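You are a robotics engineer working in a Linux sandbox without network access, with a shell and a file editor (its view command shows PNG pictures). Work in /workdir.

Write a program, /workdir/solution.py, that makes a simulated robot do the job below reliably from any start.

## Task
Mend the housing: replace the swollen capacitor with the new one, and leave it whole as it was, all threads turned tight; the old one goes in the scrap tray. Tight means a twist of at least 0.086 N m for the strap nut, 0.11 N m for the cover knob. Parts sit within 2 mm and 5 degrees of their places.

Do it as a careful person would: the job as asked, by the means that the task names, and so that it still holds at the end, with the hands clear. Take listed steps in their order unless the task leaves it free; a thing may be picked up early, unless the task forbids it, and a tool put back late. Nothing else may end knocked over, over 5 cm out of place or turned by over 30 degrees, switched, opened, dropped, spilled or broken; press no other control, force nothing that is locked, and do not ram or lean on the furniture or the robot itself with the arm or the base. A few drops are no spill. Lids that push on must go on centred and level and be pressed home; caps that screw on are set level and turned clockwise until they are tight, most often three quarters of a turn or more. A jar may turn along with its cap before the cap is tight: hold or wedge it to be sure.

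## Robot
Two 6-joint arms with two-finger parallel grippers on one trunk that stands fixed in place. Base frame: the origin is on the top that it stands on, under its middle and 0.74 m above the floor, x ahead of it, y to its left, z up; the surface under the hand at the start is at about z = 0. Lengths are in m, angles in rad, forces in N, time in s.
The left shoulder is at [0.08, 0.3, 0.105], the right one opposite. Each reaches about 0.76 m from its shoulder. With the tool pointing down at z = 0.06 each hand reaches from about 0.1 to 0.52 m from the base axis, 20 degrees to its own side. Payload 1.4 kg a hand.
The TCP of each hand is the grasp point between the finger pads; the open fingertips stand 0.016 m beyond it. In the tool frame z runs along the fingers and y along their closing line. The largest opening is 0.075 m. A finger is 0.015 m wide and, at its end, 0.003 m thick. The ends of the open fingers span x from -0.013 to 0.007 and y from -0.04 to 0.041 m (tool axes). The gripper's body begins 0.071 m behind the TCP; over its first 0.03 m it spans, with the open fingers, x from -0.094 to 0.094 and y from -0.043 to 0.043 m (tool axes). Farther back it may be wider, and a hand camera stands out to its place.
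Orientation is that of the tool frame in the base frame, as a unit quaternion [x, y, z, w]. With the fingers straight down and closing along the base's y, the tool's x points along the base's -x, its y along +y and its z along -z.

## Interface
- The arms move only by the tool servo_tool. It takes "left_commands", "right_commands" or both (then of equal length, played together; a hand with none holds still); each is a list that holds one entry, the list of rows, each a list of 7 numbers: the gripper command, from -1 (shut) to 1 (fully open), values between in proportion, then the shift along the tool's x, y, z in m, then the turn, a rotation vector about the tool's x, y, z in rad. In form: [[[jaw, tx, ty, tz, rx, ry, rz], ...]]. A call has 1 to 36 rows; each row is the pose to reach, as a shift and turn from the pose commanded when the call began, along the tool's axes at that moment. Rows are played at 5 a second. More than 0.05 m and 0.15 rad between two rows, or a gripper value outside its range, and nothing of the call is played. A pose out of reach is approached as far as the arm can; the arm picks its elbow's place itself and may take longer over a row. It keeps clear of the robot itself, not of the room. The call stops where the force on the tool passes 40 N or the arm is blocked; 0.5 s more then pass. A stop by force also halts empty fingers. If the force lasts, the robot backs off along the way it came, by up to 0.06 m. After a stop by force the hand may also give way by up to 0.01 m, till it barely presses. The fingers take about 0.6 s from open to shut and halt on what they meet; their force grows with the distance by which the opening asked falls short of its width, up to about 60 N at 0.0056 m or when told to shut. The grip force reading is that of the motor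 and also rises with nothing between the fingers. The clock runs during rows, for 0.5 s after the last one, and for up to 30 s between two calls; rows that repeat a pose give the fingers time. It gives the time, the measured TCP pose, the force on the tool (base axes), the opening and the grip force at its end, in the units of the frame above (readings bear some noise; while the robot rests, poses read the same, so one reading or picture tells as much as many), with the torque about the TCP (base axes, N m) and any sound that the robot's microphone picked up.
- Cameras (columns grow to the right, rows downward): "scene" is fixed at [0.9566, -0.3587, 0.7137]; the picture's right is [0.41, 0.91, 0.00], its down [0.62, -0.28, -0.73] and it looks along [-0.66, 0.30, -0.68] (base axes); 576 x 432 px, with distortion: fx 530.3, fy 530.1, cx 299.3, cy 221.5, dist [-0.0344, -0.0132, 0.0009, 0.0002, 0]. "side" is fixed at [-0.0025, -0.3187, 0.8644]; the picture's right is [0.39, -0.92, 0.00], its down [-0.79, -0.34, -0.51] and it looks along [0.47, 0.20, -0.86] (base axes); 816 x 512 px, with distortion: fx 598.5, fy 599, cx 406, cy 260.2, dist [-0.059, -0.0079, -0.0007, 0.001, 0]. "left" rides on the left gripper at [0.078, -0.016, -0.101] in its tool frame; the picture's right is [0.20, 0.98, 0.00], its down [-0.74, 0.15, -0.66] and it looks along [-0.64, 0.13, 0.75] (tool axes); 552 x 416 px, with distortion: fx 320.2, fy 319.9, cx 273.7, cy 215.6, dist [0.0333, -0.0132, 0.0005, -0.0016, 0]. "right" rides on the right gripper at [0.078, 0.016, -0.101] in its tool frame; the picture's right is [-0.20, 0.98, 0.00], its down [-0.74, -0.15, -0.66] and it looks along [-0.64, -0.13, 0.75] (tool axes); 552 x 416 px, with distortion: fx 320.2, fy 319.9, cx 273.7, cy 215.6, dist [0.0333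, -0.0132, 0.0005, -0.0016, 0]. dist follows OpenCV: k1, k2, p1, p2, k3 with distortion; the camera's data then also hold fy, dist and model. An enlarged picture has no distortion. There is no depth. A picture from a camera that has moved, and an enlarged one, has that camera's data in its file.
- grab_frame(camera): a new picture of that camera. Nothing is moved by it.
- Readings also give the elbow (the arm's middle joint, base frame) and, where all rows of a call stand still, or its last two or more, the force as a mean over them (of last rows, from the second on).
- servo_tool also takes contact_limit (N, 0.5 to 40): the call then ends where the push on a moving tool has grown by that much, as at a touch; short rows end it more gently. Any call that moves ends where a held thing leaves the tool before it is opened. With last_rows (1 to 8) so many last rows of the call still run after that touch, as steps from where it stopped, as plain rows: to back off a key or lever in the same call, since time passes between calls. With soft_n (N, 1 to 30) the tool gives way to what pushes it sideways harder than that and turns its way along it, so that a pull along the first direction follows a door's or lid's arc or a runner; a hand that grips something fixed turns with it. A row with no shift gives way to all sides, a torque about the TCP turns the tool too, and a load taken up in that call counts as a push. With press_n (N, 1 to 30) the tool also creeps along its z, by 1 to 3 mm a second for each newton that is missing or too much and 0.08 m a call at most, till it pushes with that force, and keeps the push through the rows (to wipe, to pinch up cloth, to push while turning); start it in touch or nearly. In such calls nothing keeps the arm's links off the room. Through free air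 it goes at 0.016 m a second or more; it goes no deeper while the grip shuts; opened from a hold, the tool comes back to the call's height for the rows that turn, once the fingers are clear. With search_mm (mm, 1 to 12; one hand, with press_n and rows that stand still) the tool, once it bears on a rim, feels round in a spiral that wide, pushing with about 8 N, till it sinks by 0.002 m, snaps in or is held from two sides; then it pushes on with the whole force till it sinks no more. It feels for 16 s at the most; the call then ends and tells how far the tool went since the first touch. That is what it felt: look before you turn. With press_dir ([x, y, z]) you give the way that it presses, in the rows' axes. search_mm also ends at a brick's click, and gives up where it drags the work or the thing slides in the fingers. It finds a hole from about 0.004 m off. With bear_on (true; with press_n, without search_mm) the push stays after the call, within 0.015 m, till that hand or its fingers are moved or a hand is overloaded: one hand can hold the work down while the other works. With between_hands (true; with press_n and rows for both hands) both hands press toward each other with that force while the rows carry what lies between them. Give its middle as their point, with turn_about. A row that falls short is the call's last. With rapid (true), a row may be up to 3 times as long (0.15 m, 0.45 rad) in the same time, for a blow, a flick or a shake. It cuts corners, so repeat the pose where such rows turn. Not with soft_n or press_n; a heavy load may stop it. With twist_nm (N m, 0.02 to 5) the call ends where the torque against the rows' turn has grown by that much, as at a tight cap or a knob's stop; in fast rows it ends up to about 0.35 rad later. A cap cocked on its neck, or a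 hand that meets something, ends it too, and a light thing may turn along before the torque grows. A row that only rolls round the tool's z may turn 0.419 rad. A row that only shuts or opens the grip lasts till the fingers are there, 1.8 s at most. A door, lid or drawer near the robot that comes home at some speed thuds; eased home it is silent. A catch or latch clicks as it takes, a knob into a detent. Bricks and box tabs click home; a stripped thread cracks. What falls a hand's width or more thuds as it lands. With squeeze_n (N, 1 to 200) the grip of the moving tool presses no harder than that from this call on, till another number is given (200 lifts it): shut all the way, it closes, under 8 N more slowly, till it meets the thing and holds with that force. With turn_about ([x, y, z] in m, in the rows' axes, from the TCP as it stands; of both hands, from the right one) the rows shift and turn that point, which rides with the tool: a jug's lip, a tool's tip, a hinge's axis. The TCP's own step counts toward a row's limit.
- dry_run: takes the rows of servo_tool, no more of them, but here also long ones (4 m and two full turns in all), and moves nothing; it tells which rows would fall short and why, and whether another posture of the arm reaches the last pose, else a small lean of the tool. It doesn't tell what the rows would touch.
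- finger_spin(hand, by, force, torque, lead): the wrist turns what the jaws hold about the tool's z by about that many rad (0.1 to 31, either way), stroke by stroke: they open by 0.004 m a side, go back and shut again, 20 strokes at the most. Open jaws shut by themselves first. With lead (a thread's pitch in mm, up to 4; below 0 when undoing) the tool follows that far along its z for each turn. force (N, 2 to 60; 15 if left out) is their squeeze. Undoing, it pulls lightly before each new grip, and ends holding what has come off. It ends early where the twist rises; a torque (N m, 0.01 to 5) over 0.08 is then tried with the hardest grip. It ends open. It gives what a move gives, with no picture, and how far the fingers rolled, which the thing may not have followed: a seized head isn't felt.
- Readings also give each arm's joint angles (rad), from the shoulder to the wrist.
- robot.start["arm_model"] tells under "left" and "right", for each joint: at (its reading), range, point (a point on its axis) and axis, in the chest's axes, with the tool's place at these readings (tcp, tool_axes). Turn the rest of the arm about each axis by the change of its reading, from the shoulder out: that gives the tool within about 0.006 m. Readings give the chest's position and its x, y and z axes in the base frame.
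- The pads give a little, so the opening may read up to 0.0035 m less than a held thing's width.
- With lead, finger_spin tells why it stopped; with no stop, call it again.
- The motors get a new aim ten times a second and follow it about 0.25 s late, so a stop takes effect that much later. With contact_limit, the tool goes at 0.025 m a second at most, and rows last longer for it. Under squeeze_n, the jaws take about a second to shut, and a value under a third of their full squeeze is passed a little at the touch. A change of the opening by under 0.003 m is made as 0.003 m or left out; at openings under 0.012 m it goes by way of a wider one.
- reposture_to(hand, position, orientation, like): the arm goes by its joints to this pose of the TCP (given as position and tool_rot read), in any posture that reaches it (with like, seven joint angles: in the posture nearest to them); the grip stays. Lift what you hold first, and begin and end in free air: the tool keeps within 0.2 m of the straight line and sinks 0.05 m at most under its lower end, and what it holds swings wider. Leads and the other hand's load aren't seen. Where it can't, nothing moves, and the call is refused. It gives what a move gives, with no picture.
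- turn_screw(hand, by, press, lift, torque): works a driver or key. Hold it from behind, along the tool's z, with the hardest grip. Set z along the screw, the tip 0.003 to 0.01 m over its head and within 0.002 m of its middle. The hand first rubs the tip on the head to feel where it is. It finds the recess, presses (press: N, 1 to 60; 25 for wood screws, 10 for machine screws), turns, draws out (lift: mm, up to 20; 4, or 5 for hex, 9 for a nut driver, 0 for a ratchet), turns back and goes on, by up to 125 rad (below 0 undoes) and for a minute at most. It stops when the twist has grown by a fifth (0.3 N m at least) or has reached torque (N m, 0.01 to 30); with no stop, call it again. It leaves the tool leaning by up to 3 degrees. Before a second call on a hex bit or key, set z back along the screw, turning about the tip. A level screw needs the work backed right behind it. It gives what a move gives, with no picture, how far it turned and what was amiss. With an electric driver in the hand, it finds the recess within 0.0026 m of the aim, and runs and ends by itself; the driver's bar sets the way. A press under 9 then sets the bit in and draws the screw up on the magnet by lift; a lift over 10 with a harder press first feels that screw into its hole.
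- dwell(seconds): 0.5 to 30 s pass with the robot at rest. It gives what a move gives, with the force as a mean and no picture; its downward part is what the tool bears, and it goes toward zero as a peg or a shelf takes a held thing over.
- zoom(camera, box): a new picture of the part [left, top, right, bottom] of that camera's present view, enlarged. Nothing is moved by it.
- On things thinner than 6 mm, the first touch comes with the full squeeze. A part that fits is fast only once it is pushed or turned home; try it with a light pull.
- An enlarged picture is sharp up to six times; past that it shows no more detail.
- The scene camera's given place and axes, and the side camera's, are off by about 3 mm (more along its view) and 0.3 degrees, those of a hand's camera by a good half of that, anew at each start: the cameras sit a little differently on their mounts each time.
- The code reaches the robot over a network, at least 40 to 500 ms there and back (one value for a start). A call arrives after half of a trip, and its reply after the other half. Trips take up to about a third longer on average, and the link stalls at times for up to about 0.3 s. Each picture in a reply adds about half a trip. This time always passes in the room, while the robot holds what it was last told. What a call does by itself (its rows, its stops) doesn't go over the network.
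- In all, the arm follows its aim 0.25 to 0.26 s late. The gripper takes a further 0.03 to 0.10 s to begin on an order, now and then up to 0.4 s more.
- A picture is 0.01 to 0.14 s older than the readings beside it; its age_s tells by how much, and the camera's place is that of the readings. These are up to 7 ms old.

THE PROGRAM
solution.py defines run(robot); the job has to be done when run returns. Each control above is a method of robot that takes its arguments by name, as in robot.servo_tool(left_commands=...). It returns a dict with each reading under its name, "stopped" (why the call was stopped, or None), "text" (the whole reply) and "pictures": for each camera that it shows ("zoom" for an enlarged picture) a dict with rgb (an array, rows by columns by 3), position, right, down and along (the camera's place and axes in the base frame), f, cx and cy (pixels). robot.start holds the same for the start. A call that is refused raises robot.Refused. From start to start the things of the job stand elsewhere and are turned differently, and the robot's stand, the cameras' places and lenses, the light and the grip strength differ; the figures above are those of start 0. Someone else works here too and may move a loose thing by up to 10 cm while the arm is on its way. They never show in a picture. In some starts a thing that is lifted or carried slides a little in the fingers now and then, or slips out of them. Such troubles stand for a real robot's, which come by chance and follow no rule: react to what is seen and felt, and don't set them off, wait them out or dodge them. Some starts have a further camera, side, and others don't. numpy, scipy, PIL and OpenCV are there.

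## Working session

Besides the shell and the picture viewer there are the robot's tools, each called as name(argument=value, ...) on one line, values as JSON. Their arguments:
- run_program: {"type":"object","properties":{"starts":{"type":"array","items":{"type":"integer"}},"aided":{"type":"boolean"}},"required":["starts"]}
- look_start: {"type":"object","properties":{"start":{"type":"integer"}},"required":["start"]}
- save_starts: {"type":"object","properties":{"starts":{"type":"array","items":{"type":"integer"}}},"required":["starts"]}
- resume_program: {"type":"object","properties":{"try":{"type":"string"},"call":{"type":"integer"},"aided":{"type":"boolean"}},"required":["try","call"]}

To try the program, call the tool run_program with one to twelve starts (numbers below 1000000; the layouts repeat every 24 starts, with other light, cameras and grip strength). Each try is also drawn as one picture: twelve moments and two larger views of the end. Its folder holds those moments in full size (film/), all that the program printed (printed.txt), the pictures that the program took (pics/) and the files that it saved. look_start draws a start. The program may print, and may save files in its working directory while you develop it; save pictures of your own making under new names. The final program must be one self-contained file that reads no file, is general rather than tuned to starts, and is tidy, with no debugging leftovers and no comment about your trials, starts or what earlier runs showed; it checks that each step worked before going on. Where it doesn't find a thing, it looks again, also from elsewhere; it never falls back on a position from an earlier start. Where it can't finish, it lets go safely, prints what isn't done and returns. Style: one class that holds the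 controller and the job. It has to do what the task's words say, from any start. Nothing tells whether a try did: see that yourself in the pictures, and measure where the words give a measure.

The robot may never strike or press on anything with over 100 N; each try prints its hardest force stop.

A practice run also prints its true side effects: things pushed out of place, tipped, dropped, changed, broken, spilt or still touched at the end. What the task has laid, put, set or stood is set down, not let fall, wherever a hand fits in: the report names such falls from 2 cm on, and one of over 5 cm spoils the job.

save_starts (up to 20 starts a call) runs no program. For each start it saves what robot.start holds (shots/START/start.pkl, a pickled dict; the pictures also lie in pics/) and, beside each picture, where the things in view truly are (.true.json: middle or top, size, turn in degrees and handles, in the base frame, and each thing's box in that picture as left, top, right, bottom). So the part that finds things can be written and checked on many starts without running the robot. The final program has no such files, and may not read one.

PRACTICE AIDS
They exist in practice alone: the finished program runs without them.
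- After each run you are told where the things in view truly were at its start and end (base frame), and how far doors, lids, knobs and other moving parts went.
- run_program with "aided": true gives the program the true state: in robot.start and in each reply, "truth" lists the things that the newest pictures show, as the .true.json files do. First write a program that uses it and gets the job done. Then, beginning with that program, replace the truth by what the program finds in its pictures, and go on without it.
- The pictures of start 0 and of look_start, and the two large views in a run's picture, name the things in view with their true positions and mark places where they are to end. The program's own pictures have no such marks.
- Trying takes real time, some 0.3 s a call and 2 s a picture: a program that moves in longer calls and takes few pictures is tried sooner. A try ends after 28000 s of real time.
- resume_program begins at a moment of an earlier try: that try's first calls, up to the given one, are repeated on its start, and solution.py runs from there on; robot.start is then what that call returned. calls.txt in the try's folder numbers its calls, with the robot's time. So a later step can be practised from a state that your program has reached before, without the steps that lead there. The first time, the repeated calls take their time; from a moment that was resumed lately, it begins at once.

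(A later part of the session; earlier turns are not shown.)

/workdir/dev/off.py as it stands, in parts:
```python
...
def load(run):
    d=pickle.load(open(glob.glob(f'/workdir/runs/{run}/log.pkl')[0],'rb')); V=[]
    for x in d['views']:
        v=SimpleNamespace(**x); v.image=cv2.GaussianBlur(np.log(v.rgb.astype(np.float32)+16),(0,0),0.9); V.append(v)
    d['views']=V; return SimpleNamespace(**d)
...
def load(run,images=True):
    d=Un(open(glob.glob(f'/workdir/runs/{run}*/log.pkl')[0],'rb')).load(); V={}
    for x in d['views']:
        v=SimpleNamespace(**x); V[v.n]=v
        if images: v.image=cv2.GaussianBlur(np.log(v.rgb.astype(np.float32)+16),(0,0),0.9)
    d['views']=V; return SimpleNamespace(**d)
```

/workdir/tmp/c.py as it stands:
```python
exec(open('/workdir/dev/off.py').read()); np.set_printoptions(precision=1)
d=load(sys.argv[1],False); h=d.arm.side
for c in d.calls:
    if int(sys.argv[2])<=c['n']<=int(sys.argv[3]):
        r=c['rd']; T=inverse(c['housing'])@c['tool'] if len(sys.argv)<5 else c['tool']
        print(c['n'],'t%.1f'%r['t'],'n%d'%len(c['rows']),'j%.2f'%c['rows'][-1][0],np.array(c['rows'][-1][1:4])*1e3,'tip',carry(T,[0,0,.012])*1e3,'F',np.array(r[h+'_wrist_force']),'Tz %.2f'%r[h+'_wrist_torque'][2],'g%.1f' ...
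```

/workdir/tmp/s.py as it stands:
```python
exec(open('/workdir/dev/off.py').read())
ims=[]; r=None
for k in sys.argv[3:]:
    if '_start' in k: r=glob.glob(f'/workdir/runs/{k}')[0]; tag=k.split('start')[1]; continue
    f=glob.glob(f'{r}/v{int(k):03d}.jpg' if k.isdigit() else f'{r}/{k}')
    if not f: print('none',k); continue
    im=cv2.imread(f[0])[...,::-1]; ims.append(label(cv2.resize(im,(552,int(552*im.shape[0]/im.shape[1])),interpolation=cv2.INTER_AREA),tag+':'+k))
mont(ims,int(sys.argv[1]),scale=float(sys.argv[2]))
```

```bash
cd /workdir; cp -r src tmp/src_ctx6; cat tmp/ed.py; cat tmp/f.sh; cat tmp/q.py; ls dev tmp | tr '\n' ' '; python3 -c "
import json,glob
for f in sorted(glob.glob('shots/19/pics/*scene*.true.json'))[:1]:
    for t in json.load(open(f))['things']: print(t)
"; python3 tmp/s.py 5 0.5 032_start7 77 78 79 80 81 82 84 87 90 95 100 103 105 108
```

```text
def sub(f,a,b,n=1):
    f='/workdir/src/'+[x for x in __import__('os').listdir('/workdir/src') if x.startswith(f)][0] if '/' not in f else f
    s=open(f).read(); assert s.count(a)>=1,(f,a); assert n==0 or s.count(a)==1,('many',f,a); open(f,'w').write(s.replace(a,b))
def redef(f,name,text):
    """replace a method or function"""
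    import re
    f='/workdir/src/'+[x for x in __import__('os').listdir('/workdir/src') if x.startswith(f)][0]
    s=open(f).read(); m=re.search(r'^( *)def %s\(.*?(?=^\1(?:def |# ---)|^[^ \n]|\Z)'%name,s[0:],re.S|re.M) if 0 else None
    L=s.split('\n'); i=[k for k,l in enumerate(L) if l.lstrip().startswith('def %s('%name) and len(l)-len(l.lstrip())<=4]; assert len(i)==1,(name,i); i=i[0]; ind=len(L[i])-len(L[i].lstrip()); k=i+1
    while k<len(L) and (not L[k].strip() or len(L[k])-len(L[k].lstrip())>ind): k+=1
    while not L[k-1].strip(): k-=1
    new=text.strip('\n').split('\n') if text.strip() else []
    if not new:
        while k<len(L)-1 and not L[k].strip(): k+=1
    open(f,'w').write('\n'.join(L[:i]+new+L[k:]))
export OMP_NUM_THREADS=1; cd /workdir; a=(); b=(); i=0
for k in "$@"; do if ((i%2)); then b+=($k); else a+=($k); fi; ((i++)); done
(timeout 560 python3 dev/fake.py "${a[@]}" | uniq | cut -c1-700 > tmp/fa.txt & timeout 560 python3 dev/fake.py "${b[@]}" | uniq | cut -c1-700 > tmp/fb.txt; wait); cat tmp/fa.txt tmp/fb.txt
exec(open('/workdir/dev/off.py').read()); np.set_printoptions(precision=3)
d=load(sys.argv[1],False); h=d.arm.side; ev=[]
for c in d.calls:
    if int(sys.argv[2])<=c['n']<=int(sys.argv[3]):
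        r=c['rd']; ev.append((c['n'],'t%.1f n%d'%(r['t'],len(c['rows'])),np.array(r[h+'_joint angles'])[JOINTS],np.array(r[h+'_position']),'lean %.0f'%(np.arccos(-c['tool'][2,2])/DEG),[l[:150] for l in r['text'].split('\n') if 'reach' in l or 'short' in l]))
for n,v in d.views.items():
    if int(sys.argv[2])<=v.call<=int(sys.argv[3]): ev.append((v.call,'view',n,v.read[:3,3]))
for e in sorted(ev,key=lambda e:e[0]): print(*e)
print(d.arm.low,d.arm.high)
dev: base.py edge.py exp1.py exp10.py exp11.py exp12.py exp13.py exp14.py exp15.py exp16.py exp2.py exp3.py exp4.py exp5.py exp6.py exp6b.py exp7.py exp8.py exp9.py fake.py mix.py off.py vis.py  tmp: P16.pkl a.png b.png c.py cal.py cat.py e1.py e2.py e3.py ed.py f.sh f1.py f2.py fa.txt fb.txt fit5.pkl g1.py g2.py h1.py i0.pkl i1.py i2.py i24.pkl i3.py i4.py k1.py k2.py k3.py k4.py k5.py leaf.pkl m0.png m1.png m2.png m24.py m3.png mont.py o1.py o1.txt o10.py o2.py o2.txt o3.py o4.py o5.py o6.py o7.py o8.py o9.py q.py r.sh r1.py s.py src_ctx3 src_ctx5 src_ctx6 t1.py t10.py t11.py t2.py t3.py t4.py t5.py t6.py t7.py t8.py t9.py tr.sh v.sh w1.py w2.py w3.py {'name': 'brown switch housing', 'centre': [0.405, -0.245, 0.049], 'size': [0.14, 0.14, 0.097], 'yaw': 20.0, 'tilt': 0, 'foot_top_z': [0.0, 0.097], 'box': [314, 233, 383, 279]}
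{'name': 'housing cover', 'centre': [0.405, -0.245, 0.052], 'size': [0.124, 0.124, 0.072], 'yaw': 20.0, 'tilt': 0, 'foot_top_z': [0.016, 0.088], 'box': [317, 204, 383, 270]}
{'name': 'new capacitor', 'centre': [0.712, -0.16, 0.014], 'size': [0.038, 0.02, 0.037], 'yaw': -166.0, 'tilt': 66, 'foot_top_z': [-0.003, 0.03], 'box': [230, 154, 252, 172]}
{'name': 'cover knob', 'centre': [0.405, -0.245, 0.097], 'size': [0.025, 0.025, 0.018], 'yaw': 20.0, 'tilt': 0, 'foot_top_z': [0.088, 0.106], 'box': [345, 213, 359, 229]}
{'name': 'scrap', 'top': [0.209, -0.091, 0.004], 'size': [0.124, 0.104], 'yaw': -27.0}
{'name': 'switch housing leaflet', 'centre': [0.467, 0.148, 0.133], 'size': [0.42, 0.193, 0.265], 'yaw': 13.0, 'tilt': 0, 'foot_top_z': [0.0, 0.265], 'box': [13, 169, 265, 437]}
{'name': 'scrap tray', 'centre': [0.209, -0.091, 0.015], 'size': [0.13, 0.11, 0.03], 'yaw': -27.0, 'tilt': 0, 'foot_top_z': [0.0, 0.03], 'box': [302, 326, 373, 406]}
{'name': 'spares board', 'centre': [0.657, -0.094, 0.01], 'size': [0.12, 0.12, 0.02], 'yaw': 16.0, 'tilt': 0, 'foot_top_z': [0.0, 0.02], 'box': [187, 163, 265, 225]}
none 78
none 79
none 81
```

View /workdir/tmp/a.png

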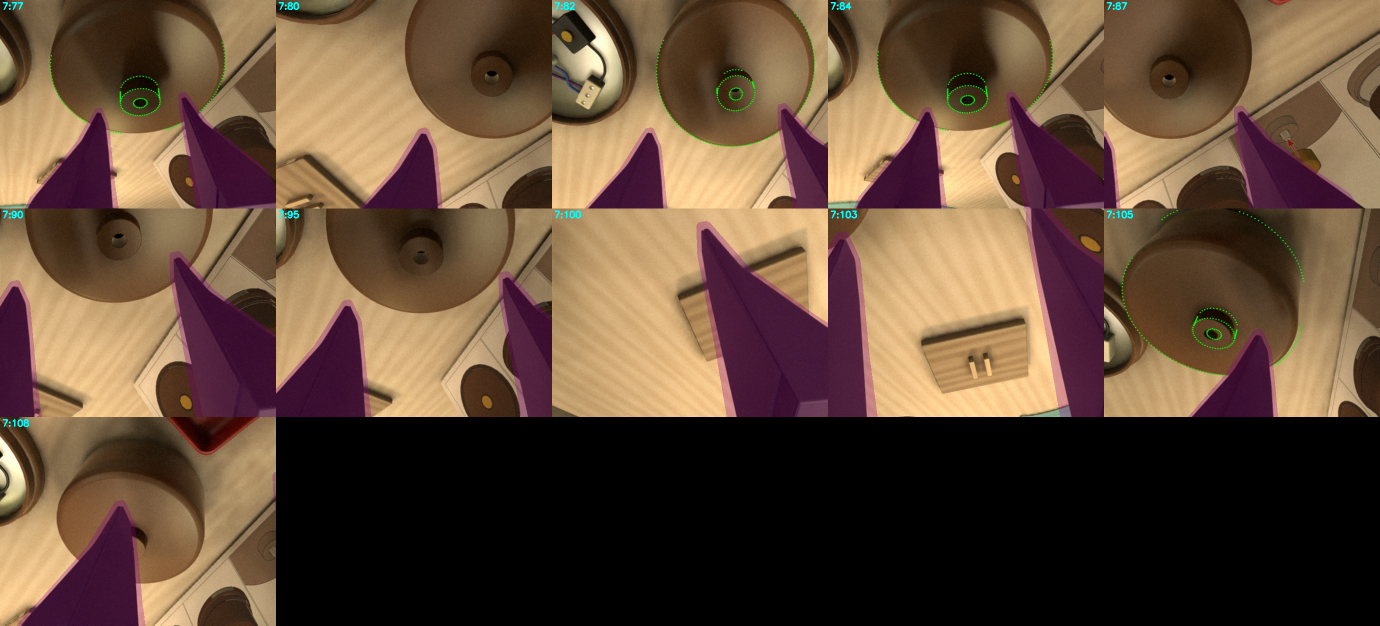

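```bash
cd /workdir; cat dev/fake.py
```

```text
"""kinematic stand-in for planning tests"""
exec(open('/workdir/dev/off.py').read()); exec(''.join(open(f).read() for f in sorted(glob.glob('/workdir/src/[e-y]_*.py'))))
class Fake:
    class Refused(Exception): pass
    def __init__(s,k,side=True):
        s.start=pickle.load(open(f'/workdir/shots/{k}/start.pkl','rb')); s.rd={a:b for a,b in s.start.items()}; s.cmd={}; s.n=0; s.turns={}
        if not side: s.start['pictures'].pop('side')
    def grab_frame(s,camera): return s.start
    def dwell(s,seconds): return s.rd
    def servo_tool(s,left_commands=None,right_commands=None,**o):
        j=s.job; h='left' if left_commands else 'right'; rows=np.array((left_commands or right_commands)[0]); arm=j.arms[h]; s.n+=1
        q=np.array(s.rd[h+'_joint angles'])[JOINTS]; C=s.cmd.get(h,chain(arm,q)[0]); last=np.zeros(6); stop=None; gap=s.rd[h+'_finger_gap']
        assert 1<=len(rows)<=36
        for r in rows:
            d=r[1:]-last; last=r[1:]; k=3 if o.get('rapid') else 1
            assert np.linalg.norm(d[:3])<=.05*k and np.linalg.norm(rotvec(rot(r[4:])@rot(r[4:]-d[3:]).T))<=.15*k,('row',d)
            want=(r[0]+1)*.0375; T=j.true_chain(q)[0]; near=None
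            if j.held: near=j.held
            elif want<gap:
                c=[t for t in j.things.values() if hasattr(t.kind,'hold') and not(t.holder=='housing' and j.closed() and t.name not in('knob','cover'))]
                near=min(c,key=lambda t:np.linalg.norm(carry(j.place(t),[0,0,t.kind.hold if j.place(t)[2,2]>.99 else t.kind.middle[2]])-carry(T,[0,0,.012])),default=None)
            else: near=getattr(s,'near',None)
            w=0
            if near:
                P=carry(inverse(T)@j.place(near),np.vstack([skin(x,.003) for x in near.kind.solids[-1:]])); P=P[(np.abs(P[:,0])<.009)&(np.abs(P[:,2]-.008)<.007)&(np.abs(P[:,1])<.04)]
                w=np.ptp(P[:,1])-.001 if len(P) else 0
                if j.place(near)[2,2]>.99 and np.linalg.norm(carry(j.place(near),near.kind.hold*EZ)-carry(T,[0,0,.012]))<.012: w=near.kind.width-.001
                if j.held: w=j.held.width
            s.near=near if want<w else None
            gap=max(want,min(w,gap))
            G=C@pose(r[1:4],rot(r[4:])); qc=solve_joints(arm,G,q,-.02)
            if qc is None: print('   SHORT'); continue
            q1=q+np.sign(qc-q)*(np.abs(qc-q)-SLACK).clip(0); T1=j.true_chain(q1)[0]; dz=0; t=s.near
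            if t is not None:
                L=j.held.local if j.held else None
                if t.kind.pitch and (t.holder=='housing' or j.held and np.linalg.norm((T1@L)[:2,3]-j.home(t)[:2,3])<.004):
                    u=s.turns.get(t.name,0.); z=(T1@L)[2,3]-j.home(t)[2,3] if j.held else carry(T1,[0,0,.012])[2]-t.kind.hold-j.home(t)[2,3]
                    if u<6 or z<t.kind.rest+.0005: u+=wrap(facing(T1)-facing(T))/2/np.pi
                    if u<-.01:
                        assert 'twist_nm' in o,'overtight'; stop='twist'; s.turns[t.name]=-.009; break
                    s.turns[t.name]=u=min(u,6); dz=u*t.kind.pitch-z
                    if u>=6: dz=max(dz,0)
                elif j.held:
                    P=T1@L; floor=.004 if j.in_tray(t) else 0
                    dz=max(0,floor-carry(P,t.kind.skin)[:,2].min())
                    if hasattr(t,'seat') and np.linalg.norm(P[:2,3]-j.home(t)[:2,3])<.004: dz=max(dz,j.home(t)[2,3]-P[2,3])
            if dz:
                q2=solve_joints(arm,shifted(chain(arm,q1)[0],dz*EZ),q1,-.02); q1=q1 if q2 is None else q2
            q=q1; s.rd['t']+=.2
        s.cmd[h]=G if not stop else chain(arm,q)[0]; a=np.zeros(7); a[JOINTS]=q
        s.rd=dict(s.rd,t=s.rd['t']+.9,stopped=stop,text='',**{h+'_joint angles':a,h+'_position':chain(arm,q)[0][:3,3],h+'_finger_gap':gap})
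        return s.rd
def true_place(t,kind):
    R=rot(EZ*t['yaw']*DEG)@rot(EX*t['tilt']*DEG); return pose(np.array(t['centre'])-R@kind.middle,R)
class FakeJob(Job):
    def __init__(s,k,side=True):
        r=Fake(k,side); r.job=s; super().__init__(r); s.T=truths(k); s.log=[]; s.t0=time.time(); s.looks=0
    def look(s,*a): s.looks+=1; s.robot.rd['t']+=.6; return s.arm.lens
    def find_camera(s): return True
    def map_table(s,views):
        if views[0] is not s.arm.lens: super().map_table(views)
    def take_stock(s):
        V=s.room_views(); s.survey(V); T=s.T
        if 'new capacitor' not in s.things: s.things['new capacitor']=SimpleNamespace(name='new capacitor',kind=CAPACITOR,holder='table',local=pose(np.array(T.get('new capacitor',T['spares board'])['centre'])*(1,1,0)),sure=False)
        for n,tn,kind in(('tray','scrap tray',TRAY),('board','spares board',BOARD)):
            if tn in T: s.things[n]=SimpleNamespace(name=n,kind=kind,holder='table',local=flattened(true_place(T[tn],kind)),sure=True)
        s.map_table(V)
    def sight_housing(s,reach=0,view=None):
        s.looks+=1; s.robot.rd['t']+=.6
        if not s.closed() and not s.yaw_known:
            p=s.housing(); s.move_housing(upright(p[:3,3],s.T['brown switch housing']['yaw']*DEG)); s.things['cover'].seat=inverse(s.housing())@p@s.things['cover'].seat; s.yaw_known=True
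        return True
    def sight(s,t,reach=0):
        s.looks+=1
        if t.local[2,2]>.99: t.local=upright(t.local[:3,3],heading(t.local[:3,0]))
        return True
    def sight_held(s,*a,**k): return True
    def sight_seated(s,t,*a,**k): return getattr(t,'raised',0)
    def spot(s,t,point):
        if t.name=='new capacitor' and not getattr(t,'seen',0): t.local=true_place(s.T[t.name],t.kind); t.seen=1
        return True
    def release(s,holder,place,opening):
        t=s.held; T=s.tool()
        if holder=='table': s.log.append('%s>r%.0f%s'%(t.name[:3],s.reach(place[:3,3])*1000,'' if place[2,2]>.99 else 'L%.0f'%(np.arccos(place[2,2])/DEG)))
        super().release(holder,place,opening)
    def pick(s,t,goal,w,o):
        if t.local[2,2]<.99: s.log.append('[r%.0f l%.0f ro%.0f s%.0f o%.0f]'%(s.reach(goal[:3,3])*1000,np.arccos(-goal[2,2])/DEG,wrap(facing(goal)-s.outward(goal[:3,3]))/DEG,np.arccos(-goal[:3,2]@t.local[:3,2])/DEG,o*1000))
        super().pick(t,goal,w,o)
    def turning_range(s,t):
        r=super().turning_range(t); x='%s:%.2f/%.1f'%(t.name[-2:],r[0],r[2]-r[1])
        if x not in s.log: s.log.append(x)
        return r
    def attempt(s,step,*a):
        import traceback
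        def f(*a):
            try: return step(*a)
            except Mishap as e: print('  at',step.__name__,*[x.name for x in a],'>'.join(f.name for f in traceback.extract_tb(e.__traceback__)[1:]),e); raise Unfinished('mishap')
        return super().attempt(f,*a)
if __name__=='__main__':
    import traceback
    for k in map(int,sys.argv[1:]):
        j=FakeJob(k)
        try:
            for _,st,*n in j.steps(): j.attempt(st,*[j.things[x] for x in n])
            res='OK'
        except Unfinished as e: res=f'UNFINISHED {e}'
        except Exception: res=' '.join(f.name for f in traceback.extract_tb(sys.exc_info()[2]))+' '+traceback.format_exc()[-200:]
        print(k,j.arm.side[0],res,'| sim %.0f calls %d cpu %.0f |'%(j.robot.rd['t'],j.robot.n,time.time()-j.t0),' '.join(j.log),flush=True)
        pickle.dump({k:v for k,v in vars(j).items() if k not in('robot','things','held')},open('/workdir/tmp/fake.pkl','wb')) if 0 else 0
```

```bash
cd /workdir; sed -n '271,280p;$p' runs/032_start1/calls.txt; ls -la --time-style=full-iso runs/032_start1/{log.pkl,99.ck,9.ck,10.ck,14.ck,15.ck,calls.txt,trace.txt,printed.txt} | cut -c25-; cat runs/032_start1/printed.txt | head -4; python3 tmp/c.py 032_start1 590 600 | cut -c1-100; ls -d runs/032_start1*
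```

```text
271 602.0 s servo_tool
272 603.7 s servo_tool
273 604.8 s servo_tool
274 605.9 s servo_tool
275 606.9 s servo_tool
276 608.0 s servo_tool
277 609.0 s servo_tool
278 610.1 s servo_tool
279 611.6 s servo_tool
280 613.3 s servo_tool
562 1208.6 s servo_tool
 12940437 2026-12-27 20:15:33.092821522 +0000 runs/032_start1/10.ck
 12865298 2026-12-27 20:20:36.672834327 +0000 runs/032_start1/14.ck
 12864899 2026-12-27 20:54:17.984919582 +0000 runs/032_start1/15.ck
 12980243 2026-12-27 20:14:36.716819144 +0000 runs/032_start1/9.ck
 12865563 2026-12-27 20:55:25.732922440 +0000 runs/032_start1/99.ck
    12304 1970-01-01 00:00:00.000000000 +0000 runs/032_start1/calls.txt
 82434181 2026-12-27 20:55:25.708922439 +0000 runs/032_start1/log.pkl
      430 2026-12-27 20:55:25.552922432 +0000 runs/032_start1/printed.txt
    16525 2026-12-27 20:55:23.244922335 +0000 runs/032_start1/trace.txt
Trying again: the old capacitor does not come off.
Trying again: there is no clear way for the arm.
Trying again: there is no clear way for the arm.
Trying again: there is no clear way for the arm.
runs/032_start1
runs/032_start11
runs/032_start17
runs/032_start19
```

```bash
cd /workdir; sed -i "s#runs/{run}\*/log.pkl#runs/{run}/log.pkl#" dev/off.py; python3 tmp/c.py 032_start1 268 293 | cut -c1-110;  python3 tmp/c.py 032_start11 36 41 w| cut -c1-110; python3 tmp/q.py 032_start11 36 41 | cut -c1-260
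```

```text
268 t598.5 n1 j0.13 [ 0.9 -1.5  9.4] tip [ -1.4 -31.2  58. ] F [ 0.8 -1.2 10.6] Tz -0.01 g42.1 L [-3.5  6.5  9
269 t599.6 n1 j0.13 [ 1.  -1.5  8.9] tip [ -1.4 -31.3  57.3] F [-5.8  0.8 12.2] Tz 0.01 g42.1 L [-1.9  6.5  9.
270 t600.7 n1 j0.13 [ 0.8 -1.5  8.2] tip [ -1.4 -31.4  56.9] F [-6.1  0.9 15.7] Tz 0.03 g42.1 L [-2.1  6.5  9.
271 t602.0 n1 j-1.00 [0. 0. 0.] tip [  0.7 -31.6  52.4] F [-2.3 -1.3 14.3] Tz 0.03 g36.9 L [-2.9  0.1 -0.2 -2.
272 t603.7 n4 j-1.00 [ -1.9   0.9 -16.3] tip [  0.4 -31.5  53.3] F [-3.7  1.8  6.5] Tz -0.02 g36.9 L [ -0.9 -1
273 t604.8 n1 j-1.00 [-0.7 -0.1 -5. ] tip [  0.6 -31.6  53.7] F [-4.   0.7  2.6] Tz 0.02 g36.9 L [  1.3 -25.6 
274 t605.9 n1 j-1.00 [-1.3 -0.1 -4.8] tip [  0.1 -31.5  54.2] F [-2.6  1.5  1.1] Tz 0.03 g36.9 L [  2.7 -41.1 
275 t606.9 n1 j-1.00 [-1.  -0.  -4.9] tip [  0.5 -31.3  54.6] F [-2.7  0.6 -0.9] Tz 0.00 g36.9 L [  2.8 -48.  
276 t608.0 n1 j-1.00 [-0.5  0.  -4.9] tip [  0.3 -31.3  55. ] F [ 0.1  0.2 -3.2] Tz 0.03 g36.9 L [  3.8 -59.9 
277 t609.0 n1 j-1.00 [ 4.1 -2.6 35.9] tip [  0.3 -32.   52.5] F [ 0.4 -0.3 16.7] Tz -0.03 g36.9 L [ 1.  -4.   
278 t610.1 n1 j-1.00 [ 0.2 -0.  -0.1] tip [  0.5 -31.7  52.3] F [ 1.  -1.4 17.8] Tz -0.01 g36.9 L [-1.  -3.8  
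279 t611.6 n1 j0.13 [0. 0. 0.] tip [  1.  -31.2  45.1] F [-2.8  0.2 11.3] Tz -0.05 g42.1 L [ 1.8 -6.5 -9.   5.
281 t614.6 n4 j0.13 [ -2.7   0.4 -30.9] tip [  2.4 -31.1  48. ] F [-2.5  0.3 -3.1] Tz -0.06 g42.1 L [ 2.3 -6.5
282 t615.7 n1 j0.13 [0. 0. 0.] tip [  2.4 -31.1  48. ] F [-2.1  0.4 -2.3] Tz -0.06 g42.1 L [ 2.3 -6.5 -8.7  5.
283 t616.8 n1 j0.13 [ -2.2   1.  -25. ] tip [  0.6 -30.3  74. ] F [ 4.4 -2.3  1.3] Tz 0.05 g42.9 L [-2.1 -6.5 
285 t618.7 n2 j0.13 [ 3.4  0.3 10.5] tip [  1.3 -32.3  63.7] F [ 1.  -0.3  0.9] Tz -0.01 g42.9 L [ 2.1 -2.5  6
286 t619.8 n1 j0.13 [-1.4  2.2  1.9] tip [  0.4 -31.8  63.3] F [-1.4  1.7  0. ] Tz -0.04 g42.9 L [ 3.5  5.3  0
287 t621.4 n3 j0.13 [ 1.7 -2.3 16.4] tip [  0.4 -32.2  50.1] F [ 0.1 -0.4  0.2] Tz -0.01 g42.9 L [ 3.5  6.5  6
288 t622.5 n1 j0.13 [-1.3  1.2  0.5] tip [  0.4 -32.   49.6] F [ 0.9 -0.2  0.4] Tz -0.02 g42.9 L [ 3.5  6.5  0
289 t623.5 n1 j0.13 [-0.9  1.5 -0.5] tip [  0.5 -31.8  48.7] F [-1.6  1.4  0. ] Tz -0.03 g42.9 L [ 3.5  4.7 -3
290 t624.7 n1 j0.13 [-0.6  0.1 -0.7] tip [  0.4 -31.6  48.8] F [-1.1  0.5  0.6] Tz -0.05 g42.9 L [ 3.5  0.4 -0
291 t625.9 n1 j-1.00 [0. 0. 0.] tip [  0.4 -31.2  48.7] F [-2.7  0.9 -0.2] Tz -0.03 g37.2 L [ 2.9 -0.2  0.1 -5
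292 t627.5 n4 j-1.00 [ -2.    0.2 -16.2] tip [ -2.3 -31.2  60.3] F [ 0.6 -0.7 -1.2] Tz -0.02 g37.2 L [  4.8 -1
293 t628.7 n1 j-1.00 [-0.3 -0.2 -2.8] tip [ -0.1 -31.3  63.1] F [ 1.3  0.6 -2.8] Tz -0.03 g37.2 L [ 3.  -6.5 -
37 t79.2 n12 j-1.00 [ 293.6  -39.4 -107.6] tip [115.3  68.9  50.8] F [ 0.9  2.2 -1.4] Tz -0.09 g37.4 L [ 3.5  
39 t80.7 n2 j-1.00 [ 7.5 -1.5 31.7] tip [116.6  61.1  18.5] F [-0.2 -0.3  2.4] Tz 0.00 g37.4 L [ 3.5  1.4 -4.5
40 t82.1 n3 j-1.00 [ 6.8 -0.8 14.3] tip [117.   57.9  11.4] F [0.3 1.1 3.4] Tz 0.01 g37.4 L [  4.9  16.1  20.3
41 t83.0 n1 j-1.00 [-1.6  0.2 -4.3] tip [117.   58.   11.6] F [0.9 0.8 0.8] Tz 0.01 g37.4 L [ 2.9  6.5  3.5 -0
36 view 10 [ 0.289 -0.173  0.071]
37 t79.2 n12 [ 1.258 -0.429  2.459  0.689  1.531 -0.03 ] [0.121 0.094 0.053] lean 29 []
38 view 11 [0.12  0.094 0.053]
39 t80.7 n2 [ 1.264 -0.335  2.534  0.532  1.534 -0.012] [0.122 0.086 0.021] lean 28 []
40 t82.1 n3 [ 1.269 -0.319  2.559  0.48   1.538 -0.01 ] [0.122 0.083 0.014] lean 29 ["left hand out of reach, approached as far as the arm can: row 3 (row 3: the arm would meet the robot's body; short by 0.004 m and 0.0 rad)"]
41 t83.0 n1 [ 1.271 -0.321  2.559  0.48   1.538 -0.01 ] [0.122 0.083 0.014] lean 29 []
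[-2.583 -1.536  0.035 -1.536  0.035 -2.059] [3.019 2.059 3.054 1.536 3.107 2.059]
```

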